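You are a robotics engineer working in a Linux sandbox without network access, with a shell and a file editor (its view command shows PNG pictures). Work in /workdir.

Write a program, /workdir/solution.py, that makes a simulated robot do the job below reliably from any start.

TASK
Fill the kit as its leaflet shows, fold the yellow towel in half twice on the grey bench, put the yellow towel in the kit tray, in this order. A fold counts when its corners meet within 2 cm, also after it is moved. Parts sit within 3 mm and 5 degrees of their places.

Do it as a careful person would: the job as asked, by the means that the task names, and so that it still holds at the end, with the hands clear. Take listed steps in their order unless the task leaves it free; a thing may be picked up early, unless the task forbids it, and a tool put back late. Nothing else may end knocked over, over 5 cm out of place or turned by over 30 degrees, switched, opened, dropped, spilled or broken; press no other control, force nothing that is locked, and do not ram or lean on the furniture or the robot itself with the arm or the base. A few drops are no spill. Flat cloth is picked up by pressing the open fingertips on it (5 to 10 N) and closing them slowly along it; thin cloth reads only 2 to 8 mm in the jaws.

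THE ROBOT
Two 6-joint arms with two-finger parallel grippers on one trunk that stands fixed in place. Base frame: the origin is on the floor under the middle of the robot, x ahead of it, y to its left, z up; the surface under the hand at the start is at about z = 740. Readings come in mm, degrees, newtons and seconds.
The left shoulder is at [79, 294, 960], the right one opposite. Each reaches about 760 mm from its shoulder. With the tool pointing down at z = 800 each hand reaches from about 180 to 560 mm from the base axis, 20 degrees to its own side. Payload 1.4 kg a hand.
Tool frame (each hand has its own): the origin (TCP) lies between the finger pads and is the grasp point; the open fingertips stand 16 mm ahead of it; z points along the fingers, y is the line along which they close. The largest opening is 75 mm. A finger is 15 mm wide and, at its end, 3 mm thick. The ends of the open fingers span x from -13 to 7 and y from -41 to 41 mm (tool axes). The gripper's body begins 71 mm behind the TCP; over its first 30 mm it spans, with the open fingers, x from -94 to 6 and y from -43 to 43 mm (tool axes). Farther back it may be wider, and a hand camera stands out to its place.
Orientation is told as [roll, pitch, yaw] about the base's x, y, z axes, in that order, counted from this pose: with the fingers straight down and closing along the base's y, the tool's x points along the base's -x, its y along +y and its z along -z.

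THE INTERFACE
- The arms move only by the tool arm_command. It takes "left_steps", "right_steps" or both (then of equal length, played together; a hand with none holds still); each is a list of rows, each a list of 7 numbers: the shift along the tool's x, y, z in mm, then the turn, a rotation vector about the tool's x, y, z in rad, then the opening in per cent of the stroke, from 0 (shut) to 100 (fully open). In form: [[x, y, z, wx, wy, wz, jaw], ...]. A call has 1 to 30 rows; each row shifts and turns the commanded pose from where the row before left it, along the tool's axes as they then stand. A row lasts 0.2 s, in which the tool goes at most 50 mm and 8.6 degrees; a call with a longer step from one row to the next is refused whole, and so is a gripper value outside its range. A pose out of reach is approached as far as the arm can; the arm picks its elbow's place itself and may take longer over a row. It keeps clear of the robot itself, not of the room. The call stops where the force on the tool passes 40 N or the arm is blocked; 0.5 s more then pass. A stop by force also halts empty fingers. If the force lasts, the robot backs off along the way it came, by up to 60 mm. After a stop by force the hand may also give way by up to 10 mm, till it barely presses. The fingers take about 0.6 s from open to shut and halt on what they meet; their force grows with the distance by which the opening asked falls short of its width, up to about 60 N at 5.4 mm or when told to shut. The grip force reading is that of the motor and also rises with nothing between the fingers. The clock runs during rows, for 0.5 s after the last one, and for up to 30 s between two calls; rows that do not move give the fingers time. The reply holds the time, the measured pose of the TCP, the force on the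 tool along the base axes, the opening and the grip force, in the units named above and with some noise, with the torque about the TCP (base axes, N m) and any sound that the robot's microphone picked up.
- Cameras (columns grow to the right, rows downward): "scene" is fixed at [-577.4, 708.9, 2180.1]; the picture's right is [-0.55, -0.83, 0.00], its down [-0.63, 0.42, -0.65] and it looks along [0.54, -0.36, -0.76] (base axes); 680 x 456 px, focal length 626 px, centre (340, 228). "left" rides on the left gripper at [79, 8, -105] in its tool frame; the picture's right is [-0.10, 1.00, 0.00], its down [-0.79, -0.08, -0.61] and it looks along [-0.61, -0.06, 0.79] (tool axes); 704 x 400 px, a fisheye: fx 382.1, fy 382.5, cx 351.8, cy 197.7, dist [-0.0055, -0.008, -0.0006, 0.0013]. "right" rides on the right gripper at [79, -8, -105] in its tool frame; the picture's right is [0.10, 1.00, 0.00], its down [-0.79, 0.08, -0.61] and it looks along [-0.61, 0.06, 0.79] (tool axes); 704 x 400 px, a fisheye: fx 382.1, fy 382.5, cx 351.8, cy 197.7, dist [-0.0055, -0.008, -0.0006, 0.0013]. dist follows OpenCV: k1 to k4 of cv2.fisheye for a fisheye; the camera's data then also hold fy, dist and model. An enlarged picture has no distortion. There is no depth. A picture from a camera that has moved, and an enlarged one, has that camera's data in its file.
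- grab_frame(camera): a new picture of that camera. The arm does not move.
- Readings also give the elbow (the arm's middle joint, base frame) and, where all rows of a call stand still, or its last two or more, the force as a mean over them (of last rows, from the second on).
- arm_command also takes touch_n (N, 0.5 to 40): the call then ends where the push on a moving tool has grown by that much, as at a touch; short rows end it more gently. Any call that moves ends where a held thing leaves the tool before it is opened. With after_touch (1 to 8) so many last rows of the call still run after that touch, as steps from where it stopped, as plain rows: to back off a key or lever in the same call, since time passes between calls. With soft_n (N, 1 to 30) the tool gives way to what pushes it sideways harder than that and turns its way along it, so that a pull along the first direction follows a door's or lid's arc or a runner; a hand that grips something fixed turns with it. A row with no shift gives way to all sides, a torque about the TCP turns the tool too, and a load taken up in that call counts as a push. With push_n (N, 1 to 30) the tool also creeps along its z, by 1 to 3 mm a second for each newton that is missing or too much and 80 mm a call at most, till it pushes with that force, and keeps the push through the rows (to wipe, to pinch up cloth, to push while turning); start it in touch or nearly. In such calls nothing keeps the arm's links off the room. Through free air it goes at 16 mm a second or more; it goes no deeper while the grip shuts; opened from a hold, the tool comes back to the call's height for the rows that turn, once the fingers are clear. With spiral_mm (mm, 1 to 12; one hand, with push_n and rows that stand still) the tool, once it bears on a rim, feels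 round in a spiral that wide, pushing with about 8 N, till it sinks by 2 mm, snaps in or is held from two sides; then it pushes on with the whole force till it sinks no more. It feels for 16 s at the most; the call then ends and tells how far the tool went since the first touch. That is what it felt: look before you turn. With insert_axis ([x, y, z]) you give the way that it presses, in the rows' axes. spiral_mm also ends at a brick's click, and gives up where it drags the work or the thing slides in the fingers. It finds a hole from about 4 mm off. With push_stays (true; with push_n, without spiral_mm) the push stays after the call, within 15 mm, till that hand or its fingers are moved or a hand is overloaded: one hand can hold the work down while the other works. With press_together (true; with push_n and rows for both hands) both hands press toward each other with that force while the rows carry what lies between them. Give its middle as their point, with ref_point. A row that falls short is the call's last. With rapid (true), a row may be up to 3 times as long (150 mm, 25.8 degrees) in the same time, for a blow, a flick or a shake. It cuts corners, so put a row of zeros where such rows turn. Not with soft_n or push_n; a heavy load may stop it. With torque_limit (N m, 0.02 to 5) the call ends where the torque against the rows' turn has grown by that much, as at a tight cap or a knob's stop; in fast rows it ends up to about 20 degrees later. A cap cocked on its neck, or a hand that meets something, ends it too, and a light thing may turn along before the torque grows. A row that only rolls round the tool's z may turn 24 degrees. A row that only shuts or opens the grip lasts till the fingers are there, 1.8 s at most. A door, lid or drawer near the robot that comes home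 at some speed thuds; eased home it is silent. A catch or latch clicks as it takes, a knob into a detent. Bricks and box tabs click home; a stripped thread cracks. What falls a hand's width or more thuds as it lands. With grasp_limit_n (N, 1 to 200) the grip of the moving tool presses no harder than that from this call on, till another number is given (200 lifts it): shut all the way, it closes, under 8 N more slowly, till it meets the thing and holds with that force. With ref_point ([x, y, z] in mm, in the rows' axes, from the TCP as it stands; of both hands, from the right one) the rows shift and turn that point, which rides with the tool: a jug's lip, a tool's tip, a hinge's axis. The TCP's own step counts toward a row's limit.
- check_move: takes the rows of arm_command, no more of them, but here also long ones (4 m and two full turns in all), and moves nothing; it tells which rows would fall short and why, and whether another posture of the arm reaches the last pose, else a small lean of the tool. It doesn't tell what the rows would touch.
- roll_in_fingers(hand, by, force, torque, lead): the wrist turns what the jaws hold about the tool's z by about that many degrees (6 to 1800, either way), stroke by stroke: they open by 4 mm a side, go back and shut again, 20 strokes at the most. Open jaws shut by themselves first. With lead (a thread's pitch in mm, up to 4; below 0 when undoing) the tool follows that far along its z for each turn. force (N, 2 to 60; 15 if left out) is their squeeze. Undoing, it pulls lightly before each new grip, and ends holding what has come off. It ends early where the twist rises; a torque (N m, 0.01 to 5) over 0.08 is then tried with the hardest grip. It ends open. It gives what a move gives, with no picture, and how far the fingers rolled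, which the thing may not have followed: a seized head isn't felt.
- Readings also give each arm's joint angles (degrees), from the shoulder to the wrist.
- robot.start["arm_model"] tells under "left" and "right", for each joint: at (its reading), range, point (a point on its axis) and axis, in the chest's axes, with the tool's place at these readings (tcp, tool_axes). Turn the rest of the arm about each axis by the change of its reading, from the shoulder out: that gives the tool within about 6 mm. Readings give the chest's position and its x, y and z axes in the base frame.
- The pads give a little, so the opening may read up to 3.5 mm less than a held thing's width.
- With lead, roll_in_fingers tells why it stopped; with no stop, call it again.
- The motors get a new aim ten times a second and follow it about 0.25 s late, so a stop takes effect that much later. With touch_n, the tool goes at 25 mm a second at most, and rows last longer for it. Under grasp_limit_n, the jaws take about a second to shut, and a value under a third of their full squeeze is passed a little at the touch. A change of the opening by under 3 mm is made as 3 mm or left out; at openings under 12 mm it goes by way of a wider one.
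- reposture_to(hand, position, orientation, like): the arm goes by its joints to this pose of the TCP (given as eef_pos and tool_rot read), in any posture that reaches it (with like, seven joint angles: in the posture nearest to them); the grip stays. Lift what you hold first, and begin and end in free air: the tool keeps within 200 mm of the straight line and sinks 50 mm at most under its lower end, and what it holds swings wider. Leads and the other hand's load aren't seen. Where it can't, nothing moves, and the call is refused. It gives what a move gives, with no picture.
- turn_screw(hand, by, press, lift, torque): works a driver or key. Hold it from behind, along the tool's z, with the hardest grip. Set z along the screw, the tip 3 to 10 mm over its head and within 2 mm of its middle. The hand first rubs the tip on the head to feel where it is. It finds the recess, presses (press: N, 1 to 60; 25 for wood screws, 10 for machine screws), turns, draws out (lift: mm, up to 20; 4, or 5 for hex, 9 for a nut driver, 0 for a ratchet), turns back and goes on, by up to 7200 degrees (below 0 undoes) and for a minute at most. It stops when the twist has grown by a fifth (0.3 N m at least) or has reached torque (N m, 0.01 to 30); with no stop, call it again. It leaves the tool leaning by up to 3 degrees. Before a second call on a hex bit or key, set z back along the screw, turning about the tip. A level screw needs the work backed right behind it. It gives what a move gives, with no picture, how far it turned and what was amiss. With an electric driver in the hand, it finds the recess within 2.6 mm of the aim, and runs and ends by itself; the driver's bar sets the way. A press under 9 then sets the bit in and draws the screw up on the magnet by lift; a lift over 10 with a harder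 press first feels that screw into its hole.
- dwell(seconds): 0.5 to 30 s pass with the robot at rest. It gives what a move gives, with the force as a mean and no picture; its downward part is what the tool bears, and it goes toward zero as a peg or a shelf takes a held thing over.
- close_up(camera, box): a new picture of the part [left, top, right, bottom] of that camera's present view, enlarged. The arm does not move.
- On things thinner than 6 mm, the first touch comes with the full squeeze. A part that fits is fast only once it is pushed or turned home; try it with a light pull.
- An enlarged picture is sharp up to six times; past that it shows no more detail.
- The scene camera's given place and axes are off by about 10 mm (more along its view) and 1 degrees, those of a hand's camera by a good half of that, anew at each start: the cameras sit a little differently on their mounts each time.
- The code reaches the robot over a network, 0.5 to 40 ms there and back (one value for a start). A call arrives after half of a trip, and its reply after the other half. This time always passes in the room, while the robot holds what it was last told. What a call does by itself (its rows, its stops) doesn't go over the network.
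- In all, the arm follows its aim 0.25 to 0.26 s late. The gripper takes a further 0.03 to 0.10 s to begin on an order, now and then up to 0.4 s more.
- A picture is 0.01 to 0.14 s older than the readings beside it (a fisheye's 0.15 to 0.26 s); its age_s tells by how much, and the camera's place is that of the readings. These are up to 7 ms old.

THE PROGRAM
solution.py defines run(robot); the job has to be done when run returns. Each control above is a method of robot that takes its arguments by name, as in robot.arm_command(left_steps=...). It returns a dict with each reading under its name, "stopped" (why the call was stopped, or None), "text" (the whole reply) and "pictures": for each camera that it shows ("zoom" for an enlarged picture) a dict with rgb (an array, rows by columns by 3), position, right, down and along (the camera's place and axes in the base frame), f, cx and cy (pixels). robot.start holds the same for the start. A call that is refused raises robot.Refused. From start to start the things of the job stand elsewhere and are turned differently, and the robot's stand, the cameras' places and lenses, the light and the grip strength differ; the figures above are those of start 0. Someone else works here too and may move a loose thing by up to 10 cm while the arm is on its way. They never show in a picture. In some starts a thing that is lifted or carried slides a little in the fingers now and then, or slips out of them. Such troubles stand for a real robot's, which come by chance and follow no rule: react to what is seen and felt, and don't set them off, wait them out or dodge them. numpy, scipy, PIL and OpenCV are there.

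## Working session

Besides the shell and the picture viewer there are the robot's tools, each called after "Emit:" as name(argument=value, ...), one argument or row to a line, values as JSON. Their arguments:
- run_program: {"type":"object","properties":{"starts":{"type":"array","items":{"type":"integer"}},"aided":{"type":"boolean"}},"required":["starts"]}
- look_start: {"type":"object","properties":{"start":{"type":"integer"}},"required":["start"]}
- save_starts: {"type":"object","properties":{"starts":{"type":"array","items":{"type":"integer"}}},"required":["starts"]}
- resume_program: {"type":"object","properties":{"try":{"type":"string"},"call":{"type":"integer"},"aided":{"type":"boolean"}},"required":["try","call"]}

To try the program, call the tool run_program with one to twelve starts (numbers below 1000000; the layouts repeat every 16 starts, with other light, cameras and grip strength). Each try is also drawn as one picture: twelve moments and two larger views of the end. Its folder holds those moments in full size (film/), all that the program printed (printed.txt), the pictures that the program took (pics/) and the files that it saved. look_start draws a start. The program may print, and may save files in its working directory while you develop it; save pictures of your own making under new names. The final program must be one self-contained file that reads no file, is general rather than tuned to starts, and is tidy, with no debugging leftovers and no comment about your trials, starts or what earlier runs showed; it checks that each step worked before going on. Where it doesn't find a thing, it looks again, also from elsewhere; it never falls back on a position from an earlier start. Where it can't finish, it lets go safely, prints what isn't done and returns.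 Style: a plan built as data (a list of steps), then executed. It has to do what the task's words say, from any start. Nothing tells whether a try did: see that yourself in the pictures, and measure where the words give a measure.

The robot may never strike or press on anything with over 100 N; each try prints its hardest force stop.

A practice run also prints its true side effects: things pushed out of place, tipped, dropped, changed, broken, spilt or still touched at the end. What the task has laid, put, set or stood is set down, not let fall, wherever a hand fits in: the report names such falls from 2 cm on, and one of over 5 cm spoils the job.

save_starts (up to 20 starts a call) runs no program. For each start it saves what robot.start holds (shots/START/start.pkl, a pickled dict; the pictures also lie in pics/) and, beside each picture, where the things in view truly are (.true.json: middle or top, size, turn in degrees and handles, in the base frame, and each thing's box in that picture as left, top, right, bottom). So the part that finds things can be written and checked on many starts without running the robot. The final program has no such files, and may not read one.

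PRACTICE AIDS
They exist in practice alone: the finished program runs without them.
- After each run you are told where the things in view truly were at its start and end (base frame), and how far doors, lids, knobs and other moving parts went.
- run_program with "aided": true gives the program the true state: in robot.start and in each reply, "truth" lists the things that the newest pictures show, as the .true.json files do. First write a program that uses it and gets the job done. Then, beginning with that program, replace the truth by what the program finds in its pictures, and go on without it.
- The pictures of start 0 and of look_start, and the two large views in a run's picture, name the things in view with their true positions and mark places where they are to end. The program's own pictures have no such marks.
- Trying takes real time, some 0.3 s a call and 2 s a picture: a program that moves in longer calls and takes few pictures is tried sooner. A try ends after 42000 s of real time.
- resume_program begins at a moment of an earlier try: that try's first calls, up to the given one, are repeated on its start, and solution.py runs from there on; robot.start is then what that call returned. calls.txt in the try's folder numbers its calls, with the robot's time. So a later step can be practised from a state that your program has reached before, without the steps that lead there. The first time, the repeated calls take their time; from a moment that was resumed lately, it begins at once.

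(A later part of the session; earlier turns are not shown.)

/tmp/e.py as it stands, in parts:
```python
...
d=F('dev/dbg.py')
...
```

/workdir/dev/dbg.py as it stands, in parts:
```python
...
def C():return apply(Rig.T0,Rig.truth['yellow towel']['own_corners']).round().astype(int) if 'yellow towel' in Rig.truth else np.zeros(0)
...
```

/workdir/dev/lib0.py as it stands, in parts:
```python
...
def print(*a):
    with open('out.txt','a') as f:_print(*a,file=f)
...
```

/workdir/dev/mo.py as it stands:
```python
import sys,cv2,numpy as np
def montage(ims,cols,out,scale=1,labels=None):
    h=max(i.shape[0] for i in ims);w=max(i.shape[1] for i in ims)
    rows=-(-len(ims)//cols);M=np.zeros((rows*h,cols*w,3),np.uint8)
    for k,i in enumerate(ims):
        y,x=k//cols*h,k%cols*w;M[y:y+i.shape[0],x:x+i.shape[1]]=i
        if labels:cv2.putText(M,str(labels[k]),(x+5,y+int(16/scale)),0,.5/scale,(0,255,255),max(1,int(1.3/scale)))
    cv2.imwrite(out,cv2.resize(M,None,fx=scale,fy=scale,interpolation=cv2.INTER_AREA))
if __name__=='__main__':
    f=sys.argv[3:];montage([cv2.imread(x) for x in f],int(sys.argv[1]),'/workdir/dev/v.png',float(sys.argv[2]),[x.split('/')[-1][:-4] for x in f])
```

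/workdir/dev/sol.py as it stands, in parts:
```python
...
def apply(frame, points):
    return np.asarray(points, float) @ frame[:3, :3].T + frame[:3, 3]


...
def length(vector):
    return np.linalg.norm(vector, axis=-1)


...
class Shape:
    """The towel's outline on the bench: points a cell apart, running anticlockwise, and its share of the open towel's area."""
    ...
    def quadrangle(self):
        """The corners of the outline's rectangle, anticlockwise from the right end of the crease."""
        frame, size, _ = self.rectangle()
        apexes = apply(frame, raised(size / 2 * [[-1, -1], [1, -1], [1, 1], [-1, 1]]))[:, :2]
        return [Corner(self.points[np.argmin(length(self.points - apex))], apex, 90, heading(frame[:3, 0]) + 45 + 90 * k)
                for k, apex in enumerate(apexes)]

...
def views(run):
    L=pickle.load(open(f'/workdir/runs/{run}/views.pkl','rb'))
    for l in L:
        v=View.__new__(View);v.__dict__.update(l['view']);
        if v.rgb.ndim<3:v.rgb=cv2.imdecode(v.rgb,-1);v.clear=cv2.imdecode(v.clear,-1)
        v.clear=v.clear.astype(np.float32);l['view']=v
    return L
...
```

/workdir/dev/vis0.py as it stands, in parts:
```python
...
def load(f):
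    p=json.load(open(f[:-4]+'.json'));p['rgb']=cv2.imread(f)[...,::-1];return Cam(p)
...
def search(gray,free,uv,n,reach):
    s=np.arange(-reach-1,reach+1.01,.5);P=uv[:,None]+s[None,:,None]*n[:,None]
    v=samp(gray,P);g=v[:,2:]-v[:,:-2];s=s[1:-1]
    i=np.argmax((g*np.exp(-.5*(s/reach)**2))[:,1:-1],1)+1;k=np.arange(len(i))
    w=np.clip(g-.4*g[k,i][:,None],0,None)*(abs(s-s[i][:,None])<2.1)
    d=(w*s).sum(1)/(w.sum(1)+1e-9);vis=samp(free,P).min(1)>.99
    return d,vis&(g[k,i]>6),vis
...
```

```bash
cd /workdir && cat go.sh mk.sh lg.sh fl.sh; cat dev/dbg.py; cat sm.py; diff src_c16/h_cloth.py src/h_cloth.py
```

```text
#!/bin/bash
cd /workdir; printf '@guarded\ndef run(robot):steps(robot,%s)\n' "$1" > dev/m4.py; ./mk.sh dev/m4.py
#!/bin/bash
cd /workdir; cat src/[a-y]_*.py dev/dbg.py "$@" > solution.py; python3 -m py_compile solution.py; cat src/[a-y]_*.py > dev/sol.py; cat >> dev/sol.py <<'F'

import pickle
np.set_printoptions(precision=1,suppress=True,linewidth=200)
VIEWS=[{}]
def log(*a):print(*a)
def views(run):
    L=pickle.load(open(f'/workdir/runs/{run}/views.pkl','rb'))
    for l in L:
        v=View.__new__(View);v.__dict__.update(l['view']);
        if v.rgb.ndim<3:v.rgb=cv2.imdecode(v.rgb,-1);v.clear=cv2.imdecode(v.clear,-1)
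        v.clear=v.clear.astype(np.float32);l['view']=v
    return L
def TT(truth):
    t=truth['kit tray'];return inverse(pose([*t['centre'][:2],740],yawed(t['yaw']+90)))
def _mk(c,d):o=c.__new__(c);o.__dict__.update(d);return o
def _work(d):
    w=_mk(Workplace,d);w.left,w.right=w.arms=[_mk(Arm,{**a,'lens':_mk(View,a['lens'])}) for a in d['arms']];w.orders=[_mk(Part,o) for o in d['orders']]
    w.parts={w.orders[i]:_mk(Part,p) for i,p in d['parts'].items()};w.filled={w.orders[i] for i in d['filled']};w.towel=d['towel'] and _mk(Shape,d['towel']);return w
def cp(run,n):return _work(pickle.load(open(f'/workdir/runs/{run}/cp{n}.pkl','rb'))['w'])
def say(*a):pass
F
echo "def rel(*a):return ''" >> dev/sol.py
grep '^def told' dev/dbg.py >> dev/sol.py
#!/bin/bash
cd /workdir; for r in $(ls runs | tail -${1:-1}); do [ ${1:-1} -gt 1 ] && echo "== $r"; grep -v -E " hold |seated|plan seats| take |refind|'jar'| down 1 |CP next [1-9] ${2:+|$2}" runs/$r/out.txt | sed 's/\.\([] ,]\)/\1/g; s/ ,/,/g' | cut -c1-${3:-190}; done
#!/bin/bash
# fold logs of runs matching $1, from step $2 up to step $3
cd /workdir; for r in $(ls runs | grep -E "$1"); do echo "== $r"; awk -v a=${2:-11} -v b=${3:-19} '/CP next/{k=$4;next} (k>=a&&k<=b)||k==""' runs/$r/out.txt | grep -v -E " hold |seated|plan seats| take |refind|'jar'| down 1 |left the tool${4:+|$4}" | sed 's/\.\([] ,]\)/\1/g; s/ ,/,/g; s/, /,/g; s/lying end/LE/' | cut -c1-${5:-150}; done

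import pickle, time
np.set_printoptions(precision=1,suppress=True,linewidth=200)
_T0=time.time()
def log(*a):
    import re
    t=' '.join(map(str,a));t=re.sub(r'np\.\w+|array|, dtype=\w+|[()]','',t);t=re.sub(r'(\.\d\d)\d+',r'\1',t);t=re.sub(r' +',' ',t).replace('[ ','[').replace(' ]',']')
    with open('out.txt','a') as f:print(f'{getattr(Rig,"n",0)}:',t,file=f)
_call=Rig.call;Rig.n=0;SETTLE=[];Rig.truth={};VIEWS=[]
def _dcall(self,control,**k):
    r=_call(self,control,**k);Rig.n+=1;self.last=r
    for t in r.get('truth') or []:
        if 'centre' in t:Rig.truth[t['name']]=t
    if r.get('stopped') and 'touch' not in str(r['stopped']):log('STOP',r['stopped'])
    if 'out of reach' in r.get('text',''):log('REACH',[l[:11]+l[56:190] for l in r['text'].split('\n') if 'out of reach' in l],*([[np.degrees(a.angles_for(a.aim)).round() for a in self.arms],arms_apart(*[(a,a.aim[None]) for a in self.arms])] if 'other arm' in r['text'] else []))
    return r
Rig.call=_dcall
_look=Rig.look
def _dlook(self,arm,at=None):
    v=_look(self,arm,at);d=dict(v.__dict__);d['clear']=(v.clear>0);VIEWS.append(dict(view=d,n=Rig.n,hand=arm.hand,tool=arm.tool,width=arm.width,truth=dict(Rig.truth),T0=getattr(Rig,'T0',None),tag=getattr(self,'tag','')));return v
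Rig.look=_dlook
def save_state(w,f='state.pkl'):
    pickle.dump(dict(arms=[(a.rough_stand,a.errors) for a in w.arms],truth=Rig.truth,extra={k:v for k,v in w.__dict__.items() if k in('tray','leaflet','bench')}),open(f,'wb'))
def save_views():
    for v in VIEWS:
        d=v['view'];d['rgb']=cv2.imencode('.jpg',d['rgb'],[cv2.IMWRITE_JPEG_QUALITY,97,cv2.IMWRITE_JPEG_SAMPLING_FACTOR,cv2.IMWRITE_JPEG_SAMPLING_FACTOR_444])[1];d['clear']=cv2.imencode('.png',np.uint8(d['clear']))[1]
    pickle.dump(VIEWS,open('views.pkl','wb'))
def load_state(w,S):
    for a,(r,e) in zip(w.arms,S['arms']):a.rough_stand=r;a.set_errors(e);a.calibrated=True
    w.__dict__.update(S['extra']);Rig.truth.update(S['truth'])
def TT():
    t=Rig.truth['kit tray'];return inverse(pose([*t['centre'][:2],740],yawed(t['yaw']+90)))
import traceback
def guarded(f):
    def run(robot):
        try:f(robot)
        except Failure as e:log('FAILURE',e)
        except Exception:open('out.txt','a').write(traceback.format_exc()[-900:])
        finally:save_views();log('real time',round(time.time()-_T0))
    return run

import os,hashlib
def startup(robot):
    w=Workplace(robot);key=hashlib.md5(robot.start['pictures']['scene']['rgb'][::40,::40].tobytes()[:0]+repr((robot.start['pictures']['scene']['position'],robot.start['left_eef_pos'])).encode()).hexdigest()[:8];f=f'/workdir/dev/cal/{key}.pkl'
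    if os.path.exists(f):
        load_state(w,pickle.load(open(f,'rb')));w.set_jaws({a:0 for a in w.arms});w.park(w.left)
    else:
        find_tray(w)
        for h in HANDS:calibrate_arm(w,h)
        save_state(w,f)
    return w
def C():return apply(Rig.T0,Rig.truth['yellow towel']['own_corners']).round().astype(int) if 'yellow towel' in Rig.truth else np.zeros(0)
def CC():
    c=C()
    if not len(c):return ''
    if np.ptp(c[:,:2],axis=0).max()<60:
        c=c[np.argsort(c[:,2],kind='stable')];return f'{c[0].tolist()} {(c[1:]-c[0]).tolist()} SPREAD {length(c[:,None]-c).max():.0f}'.replace(', ',',')
    return str(c.tolist()).replace(', ',',')
SNAP={}
def snap(w,a,r=50):
    w.tag='end';w.look(a,apply(a.tool,np.array(list(itertools.product((-r*.8,r*.8),(-r,r),(16,))))+[15,0,0]))
def peek(w,p=None,r=200):
    S=View(pickle.load(open(SCENE,'rb'))['pictures']['scene'])
    p=np.mean([apply(a.tool,[0,0,16]) for a in w.arms if not w.is_parked(a)],0) if p is None else p
    c=S.project(apply(inverse(w.right.stand),p));h=r*626/1800
    pic=w.call('close_up',camera='scene',box=[int(c[0]-1.4*h),int(c[1]-h),int(c[0]+1.4*h),int(c[1]+h)])['pictures']['zoom']
    v=View(pic);d=dict(v.__dict__);d['clear']=v.clear>0;VIEWS.append(dict(view=d,n=Rig.n,hand='scene',truth=dict(Rig.truth),T0=Rig.T0,tag='snap'))
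SCENE='/workdir/shots/0/start.pkl'
def full(w,*arms):
    for a in arms:w.tag='snap';w.look(a)
def say(w,t,extra=None):
    log(t,*[f'{a.width}/{a.squeeze}N z{apply(a.tool,[0,0,16])[2]:.0f}' for a in w.arms],CC() if extra is None else [e.round() for e in extra.values()])
    if t in SNAP.get(Rig.k,''):peek(w)
def show(w):
    s=w.towel;f,size,stray=s.rectangle()
    log('shape',round(s.share,2),f[:2,3].round(),round(heading(f[:3,0])),size.round(),round(stray),[round(c.bluntness) for c in s.quadrangle()] if stray<30 else '',CC())
def mark(w):checkpoint(w,Rig.k,'mark')
def _key(r):return '/workdir/dev/cp/%.1f_%.0f_%.0f.pkl'%(r['clock'],*[np.round(sum(r[h+'_eef_pos'])/5) for h in HANDS])
def checkpoint(w,k,name):
    r=w.call('dwell',seconds=.5);rb=w.robot;w.robot=None
    import io,sys
    S=dict(w=_plain(w),n=Rig.n,k=k,truth=Rig.truth,T0=getattr(Rig,'T0',None),pos=r['left_eef_pos']+r['right_eef_pos']);pickle.dump(S,open(_key(r),'wb'));pickle.dump(S,open(f'cp{Rig.n}.pkl','wb'));w.robot=rb;log('CP next',k,name,'t',r['clock'],round(time.time()-_T0))
def _plain(w):
    d=dict(w.__dict__);d.pop('last',0);d.pop('left');d.pop('right');d['arms']=[{**a.__dict__,'lens':{**a.lens.__dict__,'rgb':None,'clear':np.uint8(a.lens.clear)}} for a in w.arms]
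    d['orders']=[o.__dict__ for o in w.orders];d['parts']={w.orders.index(o):p.__dict__ for o,p in w.parts.items()};d['filled']=[w.orders.index(o) for o in w.filled];d['towel']=w.towel and w.towel.__dict__;return d
def _mk(c,d):o=c.__new__(c);o.__dict__.update(d);return o
def _work(d):
    w=_mk(Workplace,d);w.left,w.right=w.arms=[_mk(Arm,{**a,'lens':_mk(View,a['lens'])}) for a in d['arms']];w.orders=[_mk(Part,o) for o in d['orders']]
    w.parts={w.orders[i]:_mk(Part,p) for i,p in d['parts'].items()};w.filled={w.orders[i] for i in d['filled']};w.towel=d['towel'] and _mk(Shape,d['towel']);return w
def restore(robot):
    import glob
    r=robot.start
    if r['clock']==0:
        Rig.truth.update({t['name']:t for t in r.get('truth') or [] if 'centre' in t})
        w=startup(robot)
        if Rig.truth:Rig.T0=TT()
        return w,0
    L=[pickle.load(open(f,'rb')) for f in glob.glob('/workdir/dev/cp/*.pkl') if abs(float(f.split('/')[-1].split('_')[0])-r['clock'])<.35]
    S=min(L,key=lambda S:length(np.subtract(S['pos'],r['left_eef_pos']+r['right_eef_pos'])));w=_work(S['w']);w.robot=robot;[a.note(r) for a in w.arms];Rig.n=S['n'];Rig.truth.update(S['truth']);Rig.T0=S['T0'];return w,S['k']
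def steps(robot,first=None,last=99,fails=99,snaps={}):
    SNAP.update(snaps)
    w,k=restore(robot);k=max(k,3) if first is None else first;L=JOB+TIDYING;F=Counter()
    w.__dict__.setdefault('towel_area',raised(grid([-170,170],[150,550],30)).reshape(-1,3));w.__dict__.setdefault('towel_trailing',0);w.towel and w.towel.__dict__.setdefault('trailing',0);w.__dict__.setdefault('towel_size',np.array([320,335]))
    while k<min(len(L),last):
        s=L[k];Rig.k=k
        try:s.action(w,*s.arguments);k+=1
        except (Failure,robot.Refused) as e:
            log('FAIL',s.task,e);let_go(w);F[s]+=1;k-=s.back
            if F[s]==s.tries or sum(F.values())>=fails:last=0
        checkpoint(w,k,s.action.__name__)
    return w

def rel(f):return str(apply(inverse(f),apply(Rig.T0,Rig.truth['yellow towel']['own_corners'])).round().astype(int).tolist()).replace(', ',',') if 'yellow towel' in Rig.truth else ''
def told(T):return T and [(a.hand[0],round(heading(t[:3,1])-90),round(-np.degrees(np.arcsin(t[2,0])))) for a,t in T.items()]
def tips(w,f):return [apply(inverse(f)@a.tool,16*UP).round() for a in w.arms]
def closeups(w):
    f,size,_=w.towel.rectangle();w.tag='close';a=min(w.arms,key=w.is_parked)
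    w.look(a,apply(f,raised((size/2+25)*[[1,1],[1,-1],[-1,1],[-1,-1]])));VIEWS[-1].update(outline=w.towel.points,k=Rig.k);w.tag=''
    if Rig.k in(15,18):
        q=w.towel.quadrangle()[1];p=raised(q.apex+18*toward(q.inward)+45*np.array([[1,1],[1,-1],[-1,1],[-1,-1]]),5)
        w.face(a,p,within=330,normal=unit(np.r_[-toward(q.inward-30),.9]),steepness=.5);w.tag='slant';w.look(a,p);w.tag='';VIEWS[-1].update(outline=w.towel.points,k=Rig.k)
import sys,os,re
R=[r for r in sorted(os.listdir('/workdir/runs')) if re.search(sys.argv[1],r)]
for r in R:
    o=[];k=3
    for l in open(f'/workdir/runs/{r}/out.txt'):
        w=l.split()
        if 'CP next' in l:k=int(w[3])
        elif ' shape ' in l:
            m=re.search(r'\] -?\d+ \[(\S+?)\.? (\S+?)\.?\] (\d+)',l);s=f'{m[1]}x{m[2]}/{m[3]}'
            if k==10:o.append(w[2][1:] if w[2][0]=='0' else w[2])
            else:
                e=re.search(r'SPREAD (\d+)',l);c=re.search(r'(\[\[.*\]\])$',l.strip())
                if c and not e:
                    import numpy as np
                    c=np.array(eval(c[1]));d=np.linalg.norm(c[:,None]-c,axis=-1)+np.eye(4)*999;e=[0,'%d,%d'%(d.min(),d.min(1).max())]
                if k!=17:o.append({12:'F1',15:'F2',18:'TRAY'}.get(k,str(k))+f'@{w[0][:-1]}({s} e{e[1] if e else ""})')
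        elif w[1:2]==['trail']:o.append('T')
        elif w[1:2]==['pinch'] and re.search(r', 0\.[0-9]( |$)',l.strip()):o.append('x')
        elif w[1:2]==['unfold']:o.append('U')
        elif w[1:2]==['taut']:o.append('H%d'%float(w[3]))
        elif 'FAIL' in l:o.append('<<'+w[0]+' '.join(w[-6:])+'>>')
        elif 'REACH' in l:o.append('R'+('b' if 'body' in l else 'a' if 'other arm' in l else ''))
        elif 'STOP' in l and 'left the tool' not in l:o.append('STOP@'+w[0])
        elif 'real time' in l:o.append('t'+w[-1])
        elif 'Error' in l:o.append(l.strip())
    print(r,' '.join(o))
110,116c110
<         o = [(a.hand[0], round(a.jaw), round(a.tool[2, 1] * 57, 1)) for a in tools]
<         work_jaws(work, tools, 0, anchor)
<         log('pinch', *[(*d, round(a.tool[2, 1] * 57, 1), a.width) for d, a in zip(o, tools)])
<         wads = {arm: 0 for arm in tools if arm.width > 7}
<         if wads:
<             work.set_jaws(wads, grasp_limit_n=35)
<             log('wad', *[a.width for a in wads])
---
>         clamp(work, tools, anchor)
137,162c131,138
< def take_crease(work):
<     """Raise the folded towel's crease with the left hand, so that the right can take all layers by their faces."""
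<     (left, right), (frame, size, _) = work.arms, work.towel.rectangle()
<     crease, axis, inward = frame @ pose([-size[0] / 2, 0, 0]), heading(frame[:3, 0]), frame[:3, 0]
<     tools, cost = cheapest({left: pinches(work, left, apply(crease, [42, 50, 45]), axis, (axis - 90, axis + 90), 2),
<                             right: pinches(work, right, apply(crease, [42, -2, 33]), axis, axis - 90, 50)})
<     log('crease', cost, [(a.hand, round(heading(-t[:3, 0])), round(-t[2, 0] * 57)) for a, t in tools.items()])
<     if cost >= IMPOSSIBLE:
<         raise Failure("the folded towel cannot be reached")
<     bite = {left: shifted(tools[left], -22 * inward - 45 * UP)}
<     pinch(work, bite, 64, frame[:3, 3])
<     work.move({left: [tools[left]]}, step=8)
<     right.jaw = 56
<     work.reach(right, shifted(tools[right], 50 * UP - 70 * inward), 80)
<     work.move({right: [shifted(tools[right], 3 * UP - 45 * inward)]}, step=10, rest=1)
<     work.move({right: [shifted(tools[right], 2 * UP)]}, step=8, rest=1)
<     work_jaws(work, [right], 0)
<     say(work, 'taken')
<     work.set_jaws({left: 30})
<     work.move({left: [shifted(left.tool, 60 * UP), work.outward(left, shifted(left.tool, 90 * UP), 100)]}, step=15)
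<     work.park(left)
<     say(work, 'alone')
<     full(work, right)
<     if not holds(right):
<         raise Failure("the fingers did not catch the folded towel")
<     return Hanger(work, [right], axis)
---
> def clamp(work, arms, anchor=None):
>     """Shut the jaws gently on the cloth, and harder where it resists."""
>     work_jaws(work, arms, 0, anchor)
>     log('pinch', *[(a.hand[0], a.width) for a in arms])
>     wads = {arm: 0 for arm in arms if arm.width > 7}
>     if wads:
>         work.set_jaws(wads, grasp_limit_n=35)
>         log('wad', *[a.width for a in wads])
233c209,212
<         """Lay out cloth that hangs that far down over the distance `run`, and smooth out the pinched ridges."""
---
>         """Lay out cloth that hangs that far down over the distance `run`, and smooth out the pinched ridges.
> 
>         The hands come down toward the cloth, so that a drooping corner is not tucked under, and then draw it flat.
>         """
241c220
<         stations = [(run, hang + 30), (run - 30, hang - 10), (0.78 * hang, 0.75 * hang), (0.45 * hang, 0.45 * hang), (-8, 34)]
---
>         stations = [(run, hang + 30), (run - 30, hang - 10), (0.8 * hang, 0.75 * hang), (0.48 * hang, 0.45 * hang), (20, 55)]
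243c222,223
<         self.go([end @ pose([-6, 0, 18]), end @ pose(3 * UP)], 7)
---
>         self.go([end @ pose([x, 0, z]) for x, z in ((27, 36), (48, 10), (0, 8), (0, 3))], 7)
>         say(self.work, 'drawn')
250c230
<     def double(self, end, hang, run, clearance):
---
>     def double(self, end, hang, run, clearance, tilt):
256,260c236,238
<         self.trail(end, [(run, hang + clearance, 0), (run - 25, hang + clearance / 2 - 6, 0), (hang + 5, hang - 22, 5),
<                          (0.75 * hang, 0.67 * hang, 12), (0.55 * hang, 0.42 * hang, 22), (42, 26, 35), (0, 9, 40)], 15)
<         self.work.set_jaws({arm: 18 for arm in self.hands})
<         self.go([end @ twist([-35, 0, 35, 0, -40, 0])], 12)
<         self.withdraw()
---
>         stations = [(run, hang + clearance, 0), (run - 25, hang + clearance / 2 - 6, 0), (hang + 5, hang - 22, 0.1),
>                     (0.75 * hang, 0.67 * hang, 0.3), (0.55 * hang, 0.42 * hang, 0.55), (42, 26, 0.9), (0, 9, 1)]
>         self.trail(end, np.array(stations) * [1, 1, tilt], 15)
```

```bash
cd /workdir && python3 sm.py '^13[67]'; cat dev/vs.py dev/vt.py dev/r2.py; ls dev
```

```text
136_start0 .27 T .34 T .51 H245 .47 x H209 .46 H261 .45 H275 .34 H276 <<353:towel does not lie open yet>> .45 H224 .54 H272 .61 x H221 .75 H212 .91 H228 .97 F1@522(167x318/4 e3,10) 14@549(161x162/8 e37) 16@578(160x172/12 e63) t2448
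136_start1 .28 T .4 H195 .54 H254 .69 x H251 .87 H252 .89 H245 .78 H248 <<355:towel does not lie open yet>> .81 H239 Rb .78 x H249 .93 F1@440(152x336/5 e10,11) 14@467(167x158/8 e19) <<488:did not catch the folded towel>> 14@494(164x159/7 e21) <<515:did not catch the folded towel>> t1837
136_start10 .28 T .57 H222 .67 H249 .96 F1@310(155x335/4 e1,7) 14@337(174x170/15 e53) <<341:the towel's corners do not meet>> .28 T .45 H240 .42 H242 .31 T .38 H269 .32 T .59 H297 <<506:towel does not lie open yet>> .6 x H253 .83 H243 .85 H261 .92 H240 .85 H250 .82 H239 .9 H251 <<693:towel does not lie open yet>> t2631
136_start11 .26 T .66 H237 .76 x H247 .76 H243 .91 H249 .99 F1@352(153x337/9 e9,13) 14@380(174x160/15 e32) <<383:the towel's corners do not meet>> .26 T .24 T .32 H182 .31 T .36 H232 .9 x H221 .92 H235 <<554:towel does not lie open yet>> .89 H235 .87 x H251 .75 H246 .87 H245 .96 F1@692(157x335/4 e3,18) 14@719(172x156/9 e15) 16@747(190x157/10 e60) <<758:tray the towel has come unfolded>> t3082
136_start12 .26 T .56 H239 .8 H193 .82 x H236 .77 H220 .82 H236 .8 H252 <<353:towel does not lie open yet>> .55 H140 .62 H179 .73 x H223 .82 H239 .86 H249 .84 H246 .84 H244 <<544:towel does not lie open yet>> .92 H240 .85 H239 .79 H236 .78 H239 .89 H232 .85 H233 .95 H218 <<726:towel does not lie open yet>> t2959
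136_start13 .26 T .41 T .49 H182 .44 H184 .8 H227 .77 H231 Rb <<353:not get where they were sent>> .87 x H231 .85 H218 .95 x H251 .71 H251 .85 H246 .87 H249 .86 x H257 <<558:towel does not lie open yet>> .81 x H253 .79 H246 .95 H239 .87 H257 .8 H247 .92 H253 .81 H240 <<749:towel does not lie open yet>> t3064
136_start14 .24 T .53 H249 .68 H237 .9 H253 .89 H254 .87 x H256 .82 H239 <<368:towel does not lie open yet>> .91 H243 .89 H275 .34 H227 .7 H231 .93 H233 .92 x H248 .77 H243 <<556:towel does not lie open yet>> .92 H247 .84 H215 .9 H239 .86 H250 .87 H251 .86 H247 .9 H262 <<737:towel does not lie open yet>> t3028
136_start15 .25 T .58 H228 .86 H250 .82 H244 .85 H253 .81 H247 .77 H249 <<369:towel does not lie open yet>> .96 F1@396(154x328/10 e4,29) 14@423(162x156/6 e32) 16@451(164x161/6 e30) t1618
136_start3 .24 T .37 H165 .32 H322 .59 H240 .81 H240 .87 H232 .76 H235 <<399:towel does not lie open yet>> .81 H243 .76 H244 .74 H239 .83 H237 .82 H236 .81 H247 .87 H234 <<576:towel does not lie open yet>> .74 H243 .9 H230 .91 H247 .76 H234 .9 F1@700(160x319/6 e9,27) <<715:fingers did not catch the cloth>> t2864
136_start4 .29 T .54 H258 .72 H240 .86 H263 .92 H254 .94 H282 .36 H123 <<342:towel does not lie open yet>> .47 H242 .38 H190 .84 Rb R R <<410:not get where they were sent>> .43 H314 .44 H204 .79 H232 .85 H253 .82 H268 .9 H255 .81 x H253 <<609:towel does not lie open yet>> t2533
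136_start6 .25 T .77 H243 .81 H238 .94 H241 .9 x H266 .82 H247 .87 H249 <<362:towel does not lie open yet>> .96 H244 .82 H254 .75 H246 .93 H247 .9 x H270 .76 H255 .88 H242 <<548:towel does not lie open yet>> .97 F1@577(157x333/3 e2,8) 14@604(169x158/8 e14) 16@632(160x158/7 e11) t2498
136_start7 .23 T .58 H234 .89 H242 .96 F1@290(156x336/4 e4,4) 14@317(168x159/6 e11) 16@345(159x166/14 e12) t1010
137_start0 .26 T .49 H233 .57 H211 .86 x H238 .94 F1@292(166x315/5 e3,21) F2@321(-14x162/4 e63) TRAY@343(160x167/4 e17) t1447
137_start1 .28 T .34 H260 .71 x H243 .88 x H254 .82 H239 .89 x H250 .96 F1@367(155x336/12 e10,23) F2@395(227x152/15 e24) <<398:the towel's corners do not meet>> .25 T .23 T .49 H285 .71 H213 .82 H243 .8 H241 .79 H239 <<558:towel does not lie open yet>> .85 H234 .88 H250 .89 x H267 .84 x H252 .94 H244 .78 x H246 .83 H256 <<754:towel does not lie open yet>> t3816
137_start10 .27 T .64 H261 .81 H266 .87 H260 .82 H252 .81 H252 .93 F1@342(154x335/8 e10,13) F2@370(-317x154/12 e37) TRAY@394(173x162/9 e39) t1701
137_start11 .28 T .44 H278 .56 x H211 <<255:not get where they were sent>> .77 H211 .65 H233 .88 H237 .88 H226 .92 F1@386(164x315/6 e10,44) F2@414(102x165/2 e46) TRAY@437(159x172/7 e46) t1856
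137_start12 .26 T .61 H222 .85 H230 .87 H185 .85 H215 .85 H238 .92 F1@336(168x316/3 e7,10) F2@365(-2660x166/23 e6,29) <<368:the towel's corners do not meet>> .28 T .29 T .36 H170 .81 H221 .83 H235 .8 H237 .84 H231 <<527:towel does not lie open yet>> .79 H242 .92 H237 .82 H233 .87 H243 .9 H238 .98 F1@675(168x317/4 e7,23) F2@704(135x167/12 e64) <<707:the towel's corners do not meet>> t3352
137_start13 .28 T .52 H267 .68 H226 .94 F1@307(165x320/10 e25,30) F2@335(131x162/4 e67) TRAY@360(177x176/14 e4,63) t1194
137_start14 .24 T .49 H247 .47 H156 .87 H219 .94 F1@341(167x314/5 e5,5) F2@370(351x166/6 e28) TRAY@393(161x173/7 e18) t1438
137_start15 .25 T .57 H251 .81 x H250 .9 H237 .97 H241 .95 F1@348(156x333/7 e3,26) F2@377(-54x155/8 e32) TRAY@401(171x161/9 e31) t1700
137_start3 .27 T .32 H131 .34 H216 .51 H218 .54 H224 .54 H221 .47 H233 <<348:towel does not lie open yet>> .61 H263 .68 H255 .74 H228 .92 H245 .92 x H255 .88 H259 .9 x H254 <<532:towel does not lie open yet>> .83 H259 .94 H251 .94 H250 .84 x H251 .95 x H273 .85 x H256 .93 H252 <<722:towel does not lie open yet>> t3849
137_start4 .28 T .55 H234 .88 x H261 .85 H247 .85 x H265 .86 H255 .87 H255 <<371:towel does not lie open yet>> .8 H265 .88 H256 .92 x H255 .87 H207 .7 H241 .95 H264 .96 F1@543(156x336/3 e3,10) F2@572(-13x157/7 e30) TRAY@595(171x161/7 e27) t2880
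137_start6 .25 T .38 H135 .45 H261 .59 H250 .95 H245 .87 H238 .87 H233 <<357:towel does not lie open yet>> .97 x H243 .79 H229 .95 H229 .85 H234 .87 x H230 .83 H235 .98 F1@543(166x315/7 e5,8) F2@572(-405x172/15 e46) <<576:the towel's corners do not meet>> .26 T .23 T .27 T .32 T .28 T .58 H199 .72 H203 <<730:towel does not lie open yet>> t3689
137_start7 <<310:kit's parts could not be found>> <<363:kit's parts could not be found>> <<418:kit's parts could not be found>> t817
from sol import *
from mo import montage
import sys,os,re
R=sorted(os.listdir('../runs'));a=sys.argv[1];ims=[];lab=[]
for r in (R[-int(a):] if a.isdigit() else [x for x in R if re.search(a,x)]):
  G=[]
  for v in views(r):
    if v['tag']!='towel':continue
    G.append(v)
    if 'shape' not in v:continue
    P=v['shape'];c=(P.max(0)+P.min(0))/2;h=max(np.ptp(P,axis=0).max()/2+25,110);k=2*h/400
    cells=raised(c+h-k*np.stack(np.mgrid[:400,:400],-1));im=np.zeros((400,400,3),np.uint8)
    for g in G[::-1]:
      col,seen=g['view'].colours(cells);im[seen]=col[seen][:,::-1]
    px=lambda p:tuple(((c+h-p[:2])/k)[::-1].round().astype(int).tolist())
    for p in P[::2]:cv2.circle(im,px(p),0,(255,0,0),-1)
    if 'yellow towel' in v['truth']:
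      T=v['T0']
      for i,p in enumerate(apply(T,v['truth']['yellow towel']['own_corners'])):cv2.circle(im,px(p),4,(255,0,255),1);cv2.putText(im,str(i),px(p),0,.5,(0,0,0),1)
    for l in open(f'../runs/{r}/out.txt'):
      if l.startswith(f"{v['n']}: pair"):
        q=np.array(l.split('[')[1].split(']')[0].split(),float).reshape(2,2);cv2.line(im,px(q[0]),px(q[1]),(0,160,0),3)
    if os.environ.get('MIN') and cv2.contourArea(np.float32(P))/325**2<float(os.environ['MIN']):G=[];continue
    if os.environ.get('MAX') and cv2.contourArea(np.float32(P))/325**2>float(os.environ['MAX']):G=[];continue
    ims.append(im);lab.append(f"s{r[9:]} {v['n']} x{len(G)} {c.round()}");G=[]
s=eval('slice(%s)'%sys.argv[4]) if len(sys.argv)>4 else slice(None)
montage(ims[s],min(len(ims[s]),int(sys.argv[2])),'v.png',float(sys.argv[3]),lab[s])
import sys,os
exec(open('/workdir/dev/sol.py').read())
from mo import montage
runs=sorted(os.listdir('/workdir/runs'))
R=runs[-int(sys.argv[1]):] if sys.argv[1].isdigit() and len(sys.argv[1])<3 else [r for r in runs if re.search(sys.argv[1],r)]
ims=[];lab=[]
for r in R:
    for l in views(r):
        if l['tag'] in sys.argv[2].split(','):
            im=l['view'].rgb[...,::-1];k=min(704/im.shape[1],400/im.shape[0]);im=cv2.resize(im,None,fx=k,fy=k,interpolation=cv2.INTER_AREA)[:400,:704];o=np.zeros((400,704,3),np.uint8);o[:im.shape[0],:im.shape[1]]=im;ims.append(o);lab.append(f"{r[:3]}s{r[9:]} {l['n']}")
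s=eval('slice(%s)'%sys.argv[5]) if len(sys.argv)>5 else slice(None)
montage(ims[s],min(len(ims[s]),int(sys.argv[3])),'v.png',float(sys.argv[4]),lab[s])
exec(open('sol.py').read());exec(open('fake.py').read())
import sys,time
for s in sys.argv[1].split(','):
    run='134_start'+s;n=[int(l.split(':')[0]) for l in open(f'../runs/{run}/out.txt') if 'CP next 11' in l][0]
    w=cp(run,n);w.robot=Fake(w);w.robot.quiet=len(sys.argv)>2;print(run,open_ground(w),free_stretch(w))
    rect(w,ahead(w,open_ground(w),40)[:2,3],w.facing,(315,335));fold_once(w)
    c=ahead(w,open_ground(w)/2+185,20,-20);rect(w,c[:2,3],w.facing-20,(157,335));fold_again(w)
    change_grip(w);c=ahead(w,350,-70,55)@pose([56,0,0]);rect(w,c[:2,3],w.facing+55,(168,157));stow_towel(w)
cal
cal.pkl
chk.pkl
chk2.pkl
cp
dbg.py
det.pkl
e1.py
e2.py
e3.py
e4.py
e5.py
e6.py
e7.py
e8.py
e9.py
ed.py
ex.py
f1.py
f2.py
fake.py
fe.py
fe2.py
fe3.py
fe4.py
h1.py
h2.py
k1.py
k2.py
k3.py
k4.py
lib0.py
m1.py
m10.py
m11.py
m2.py
m3.py
m4.py
m5.py
m6.py
m7.py
m8.py
m9.py
m_left_0.png
m_left_12.png
m_left_4.png
m_left_8.png
m_right_0.png
m_right_12.png
m_right_4.png
m_right_8.png
m_scene_0.png
m_scene_12.png
m_scene_4.png
m_scene_8.png
mask_0_left.png
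mask_0_right.png
mask_14_left.png
mask_14_right.png
mask_5_left.png
mask_5_right.png
mask_9_left.png
mask_9_right.png
mo.py
mont.py
n1.py
n2.py
n3.py
o.txt
p1.py
pair.pkl
par.txt
pf.py
pf2.py
pf3.py
pf4.py
pv.py
q1.py
q2.py
q3.py
q4.py
q5.py
q6.py
r1.py
r2.py
r3.py
r4.py
s1.py
sol.py
st1.py
state12.pkl
t1.py
t10.py
t11.py
t12.py
t13.py
t14.py
t15.py
t16.py
t17.py
t2.py
t3.py
t4.py
t5.py
t6.py
t7.py
t8.py
t9.py
v.png
v1.png
vc.py
vf.py
vi.py
vis0.py
vn.py
vq.py
vs.py
vs0.py
vsc.py
vt.py
vv.sh
vw.py
vz.py
```

View /workdir/start0/pics/000_scene.png

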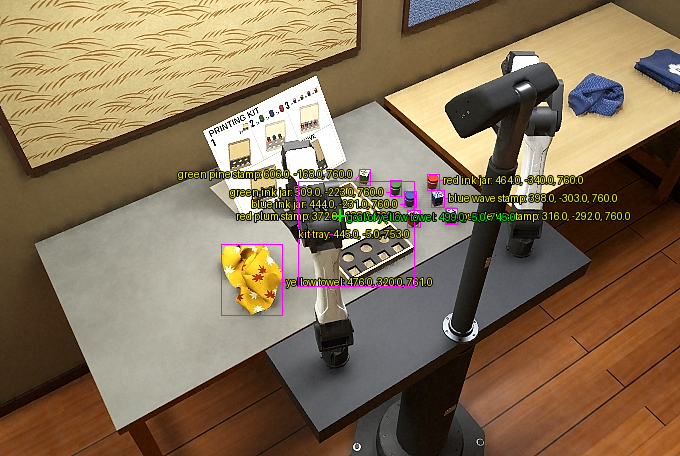

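```bash
cd /workdir/dev && MIN=0.7 python3 vs.py '^136_start(14|3)$' 7 0.62 0,28
```

```text
(no output)
```

View /workdir/dev/v.png

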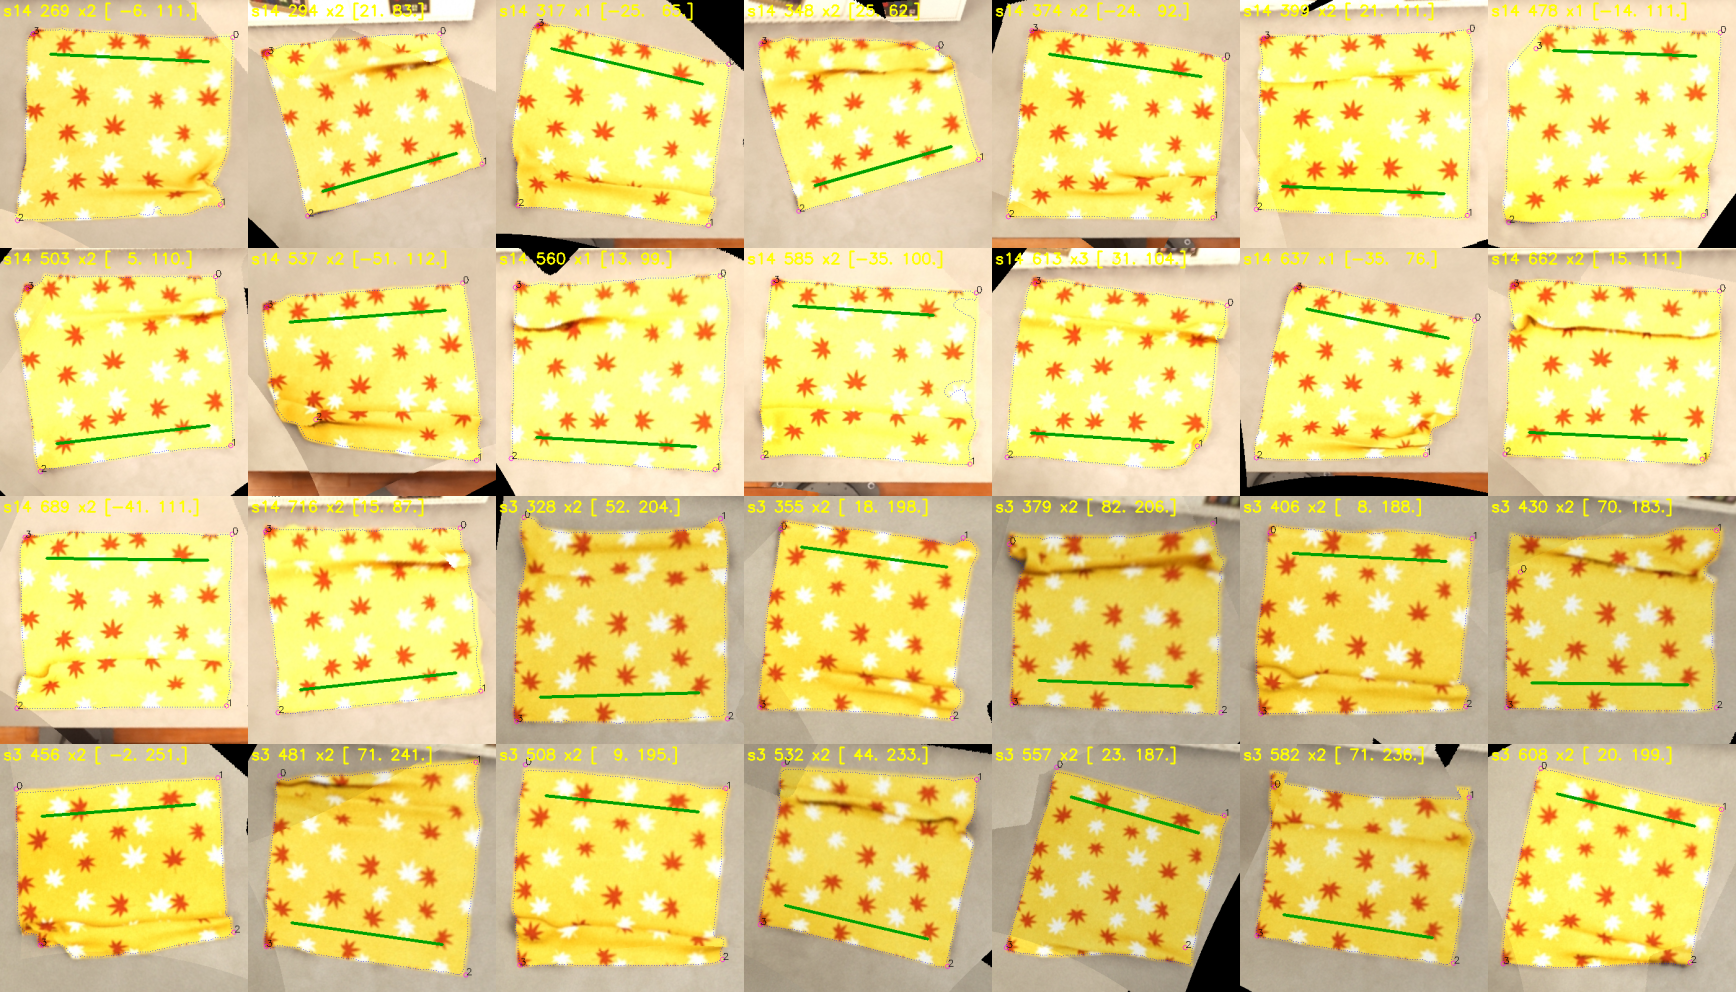

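```bash
cd /workdir && python3 sm.py '^134'; ls runs | sed 's/_.*//' | uniq -c | awk '$1>3' | tr '\n' ' '; grep -n -A22 'def lay_out' src_c15/h_cloth.py; grep -n 'PINCH_FORCE, ' src_c15/h_cloth.py;  grep -n -A10 'def lies_open' src_c15/i_fold.py
```

```text
134_start0 .26 T .32 T .34 H251 .64 H236 .95 H243 .86 H246 .87 H244 <<328:towel does not lie open yet>> .84 H256 .95 H247 .94 H261 .95 F1@433(157x332/3 e6,32) 14@458(171x155/4 e29) 16@488(166x166/13 e44) t2062
134_start1 .28 T .44 H184 .79 H201 .89 x H253 .92 H250 .94 F1@327(153x334/12 e10,15) 14@352(189x167/32 e13,50) <<355:the towel's corners do not meet>> .28 T .37 H204 .45 H166 .39 Rb H209 .85 H220 .94 H231 .97 H245 <<520:towel does not lie open yet>> .95 H198 .96 H239 .98 H241 .95 H241 .98 H244 .9 H234 .96 F1@693(169x317/12 e14,54) <<694:the towel's corners do not meet>> t3067
134_start10 .27 T .57 H259 .67 H222 .95 H242 .99 F1@314(158x334/6 e3,5) Rb 14@340(176x159/7 e26) 16@368(171x159/12 e44) t1367
134_start11 .26 T .77 H185 .88 H256 .94 F1@291(156x343/26 e9,21) <<292:the towel's corners do not meet>> .48 H239 .44 H269 .51 H234 .47 H242 .54 H227 .8 H243 .96 H246 <<462:towel does not lie open yet>> .96 x H263 .94 H261 .94 H237 .98 H253 .93 H241 .98 x H265 .94 H275 <<645:towel does not lie open yet>> t2751
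134_start12 .26 T .48 H196 .51 H217 .83 H230 .92 H225 .95 H230 .97 F1@340(167x315/4 e5,28) 14@366(169x171/25 e6,57) <<370:the towel's corners do not meet>> .28 T .36 H226 .51 H249 .67 x H233 .95 x H255 .92 H249 .96 H249 <<552:towel does not lie open yet>> .96 H244 .89 H241 .97 x H264 .98 H260 .97 F1@694(157x337/3 e17,27) Rb <<707:not get where they were sent>> Rb t3219
134_start13 .27 T .42 H283 .63 H228 .97 F1@303(165x314/6 e3,4) 14@329(175x183/31 e6,96) <<332:the towel's corners do not meet>> .29 T .38 H228 .46 H329 .67 H221 .93 H242 .94 H254 .94 H250 <<503:towel does not lie open yet>> .97 H256 .97 x H263 .94 x H256 .88 H257 .84 x H261 .85 H273 .54 H131 <<695:towel does not lie open yet>> t3011
134_start14 .24 T .49 H198 .91 H245 .92 H250 .98 F1@305(156x339/11 e8,18) <<307:the doubled towel cannot be reached>> F1@311(156x337/13 e8,18) <<312:the towel's corners do not meet>> .49 x H258 .44 H256 .49 H260 .98 F1@411(157x338/5 e6,12) <<413:the doubled towel cannot be reached>> t1570
134_start15 .25 T .39 H220 .58 H219 .96 F1@299(166x316/3 e3,8) 14@323(187x180/34 e10,82) <<327:the towel's corners do not meet>> .3 T .38 H270 .38 H224 .38 H272 .47 H158 .49 H238 .55 H245 <<494:towel does not lie open yet>> .59 H303 .61 H216 .96 H249 .87 H258 .96 F1@618(157x331/7 e14,21) 14@644(167x170/40 e5,77) <<647:the towel's corners do not meet>> t2952
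134_start3 <<268:that is left can be reached>> <<310:that is left can be reached>> .26 T .59 H215 .92 x H276 .96 F1@715(151x332/21 e9,61) <<716:the towel's corners do not meet>> t1550
134_start4 .29 T .67 H226 .91 H277 .85 x H258 .96 F1@307(156x330/23 e7,68) <<308:the towel's corners do not meet>> .47 H287 .52 H189 .41 H235 .58 H274 .57 H217 .95 Rb R R <<445:not get where they were sent>> .45 H260 .41 H310 .47 H215 .51 H227 .94 H228 .93 F1@602(176x322/14 e33,46) <<603:the towel's corners do not meet>> t2646
134_start6 .25 T .47 H241 .58 H234 .95 Ra F1@264(158x335/3 e7,12) 14@289(170x158/6 e20) <<310:did not catch the folded towel>> 14@315(167x149/8 e36) <<337:did not catch the folded towel>> 14@343(172x134/14 e28) <<346:the towel's corners do not meet>> t1261
134_start7 .24 T .39 H186 .46 H270 .68 x H250 .9 H282 .29 T .31 T <<381:towel does not lie open yet>> .38 H281 .56 H193 .89 H236 .96 H247 .98 F1@507(155x340/9 e10,23) <<509:the doubled towel cannot be reached>> F1@513(155x340/8 e10,23) 14@538(195x179/29 e6,22) <<541:the towel's corners do not meet>> t2129
      4 004       4 019       4 034       6 092       6 119      12 131      12 132      12 133      12 134      12 136      12 137 228:    def lay_out(self, end, hang, run):
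229-        """Lay out cloth that hangs that far down over the distance `run`, and smooth out the pinched ridges."""
230-        tools = {arm: end @ hand for arm, hand in self.hands.items()}
231-        tools, cost = cheapest({arm: pinches(self.work, arm, raised(apply(tool, FINGERTIP * UP)),
232-                                          heading(tool[:3, 1]) + np.arange(-60, 61, 10), heading(tool[:3, 1]) - 90)
233-                             for arm, tool in tools.items()})
234-        log('release', round(cost), told(tools))
235-        self.hands = {arm: inverse(end) @ tool for arm, tool in tools.items()}
236-        stations = [(run, hang + 30), (run - 30, hang - 10), (0.78 * hang, 0.75 * hang), (0.45 * hang, 0.45 * hang), (-8, 34)]
237-        self.trail(end, [(min(x, run), z, 0) for x, z in stations], 25)
238-        self.go([end @ pose([-6, 0, 18]), end @ pose(3 * UP)], 7)
239-        self.work.bear_down(self.hands, 4)
240-        work_jaws(self.work, self.hands, STROKE, apply(end, [hang, 0, 0]))
241-        say(self.work, 'open')
242-        self.go([end @ pose(45 * UP)], 12)
243-        self.withdraw()
244-
245-    def double(self, end, hang, run, clearance):
246-        """Lift cloth by its middle till its halves hang together, and draw it down flat over the distance `run`.
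247-
248-        The ends brush the bench for a long way first, so that no corner is tucked under.
249-        """
250-        self.go([at_height(self.frame, z) for z in (60, hang + clearance + 12)], 15)
5:PINCH_FORCE, PINCH_SPAN, PINCH_INSET = 7.0, 58.0, 36.0
119:def lies_open(work):
120-    _, size, stray = work.towel.rectangle()
121-    return stray < 12 and abs(np.sort(size) - TOWEL_SIDES).max() < 12
122-
123-
124-def spread_towel(work):
125-    """Lift the towel and lay it out again till it lies open."""
126-    for count in range(7):
127-        see_towel(work)
128-        if lies_open(work):
129-            return
```

```bash
cd /workdir/dev && cat vc.py; cat > u1.py <<'EOF'
from sol import *
import sys,os,re
R=[r for r in sorted(os.listdir('../runs')) if re.search(sys.argv[1],r)]
for r in R:
    L=pickle.load(open(f'/workdir/runs/{r}/views.pkl','rb'));o=[]
    lines=open(f'../runs/{r}/out.txt').read().split('\n')
    first=True
    for v in L:
        if 'shape' not in v or 'yellow towel' not in v['truth']:continue
        P=v['shape'];C=apply(v['T0'],v['truth']['yellow towel']['own_corners']);sh=cv2.contourArea(np.float32(P))/325**2
        t=[l for l in lines if l.startswith(f"{v['n']}: trail")]
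        if t:
            tip=np.array(re.findall(r'\[([-\d. ]+)\]',t[0])[-1].split(),float);d=length(C[:,:2]-tip);o.append(f'T{np.argmin(d)}/{d.min():.0f}');continue
        if sh<.84:o.append('.');continue
        s=Shape.__new__(Shape);s.points=P;s.free=np.ones(len(P),bool);s.trailing=0
        q=np.array([c.apex for c in s.quadrangle()]);d=length(C[:,None,:2]-q).min(1)
        o.append('('+','.join(f'{i}:{d[i]:.0f}'+('u' if C[i,2]<2 else f'z{C[i,2]:.0f}') for i in range(4) if d[i]>17)+')')
    print(r[:3]+'s'+r[9:],''.join(o))
EOF
python3 u1.py '^13[1-4]'
```

```text
from sol import *
from mo import montage
import sys,os,re
def shape_of(P):
    s=Shape.__new__(Shape);s.points=P;s.trailing=0;s.free=np.ones(len(P),bool);s.share=cv2.contourArea(np.float32(P))/325**2;return s
ims=[];lab=[];N=0
for r in sorted(os.listdir('../runs')):
  if not re.search(sys.argv[1],r):continue
  G=[];pre=[int(l.split(':')[0])-1 for l in open(f'../runs/{r}/out.txt') if 'CP next 11' in l]
  for v in views(r):
    if v['tag']!='towel':continue
    G.append(v)
    if 'shape' not in v:continue
    g,G=G,[]
    if v['n'] not in pre:continue
    N+=1;s=shape_of(v['shape']);T=apply(v['T0'],v['truth']['yellow towel']['own_corners'])
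    for q in s.quadrangle():
      t=min(T,key=lambda t:length(t[:2]-q.apex));e=length(t-raised(q.apex,1))
      if e<float(sys.argv[2]):continue
      fr=pose(raised(q.apex),yawed(q.inward-45));cells=apply(fr,raised(np.stack(np.mgrid[:200,:200],-1)*.5-15,2));im=np.zeros((200,200,3),np.uint8)
      for x in g[::-1]:
        col,seen=x['view'].colours(cells);im[seen]=col[seen][:,::-1]
      p=(apply(inverse(fr),t)[:2]+15)*2;cv2.circle(im,(int(p[1]),int(p[0])),4,(255,0,255),1)
      ims.append(im);lab.append(f"{r[1:3]}s{r[9:]} {v['n']} z{t[2]:.0f} b{q.bluntness:.0f}")
print(N,len(ims));montage(ims,9,'v.png',1,lab)Traceback (most recent call last):
  File "/workdir/dev/u1.py", line 13, in <module>
    tip=np.array(re.findall(r'\[([-\d. ]+)\]',t[0])[-1].split(),float);d=length(C[:,:2]-tip);o.append(f'T{np.argmin(d)}/{d.min():.0f}');continue
                 ~~~~~~~~~~~~~~~~~~~~~~~~~~~~~~~~~~^^^^
IndexError: list index out of range
```

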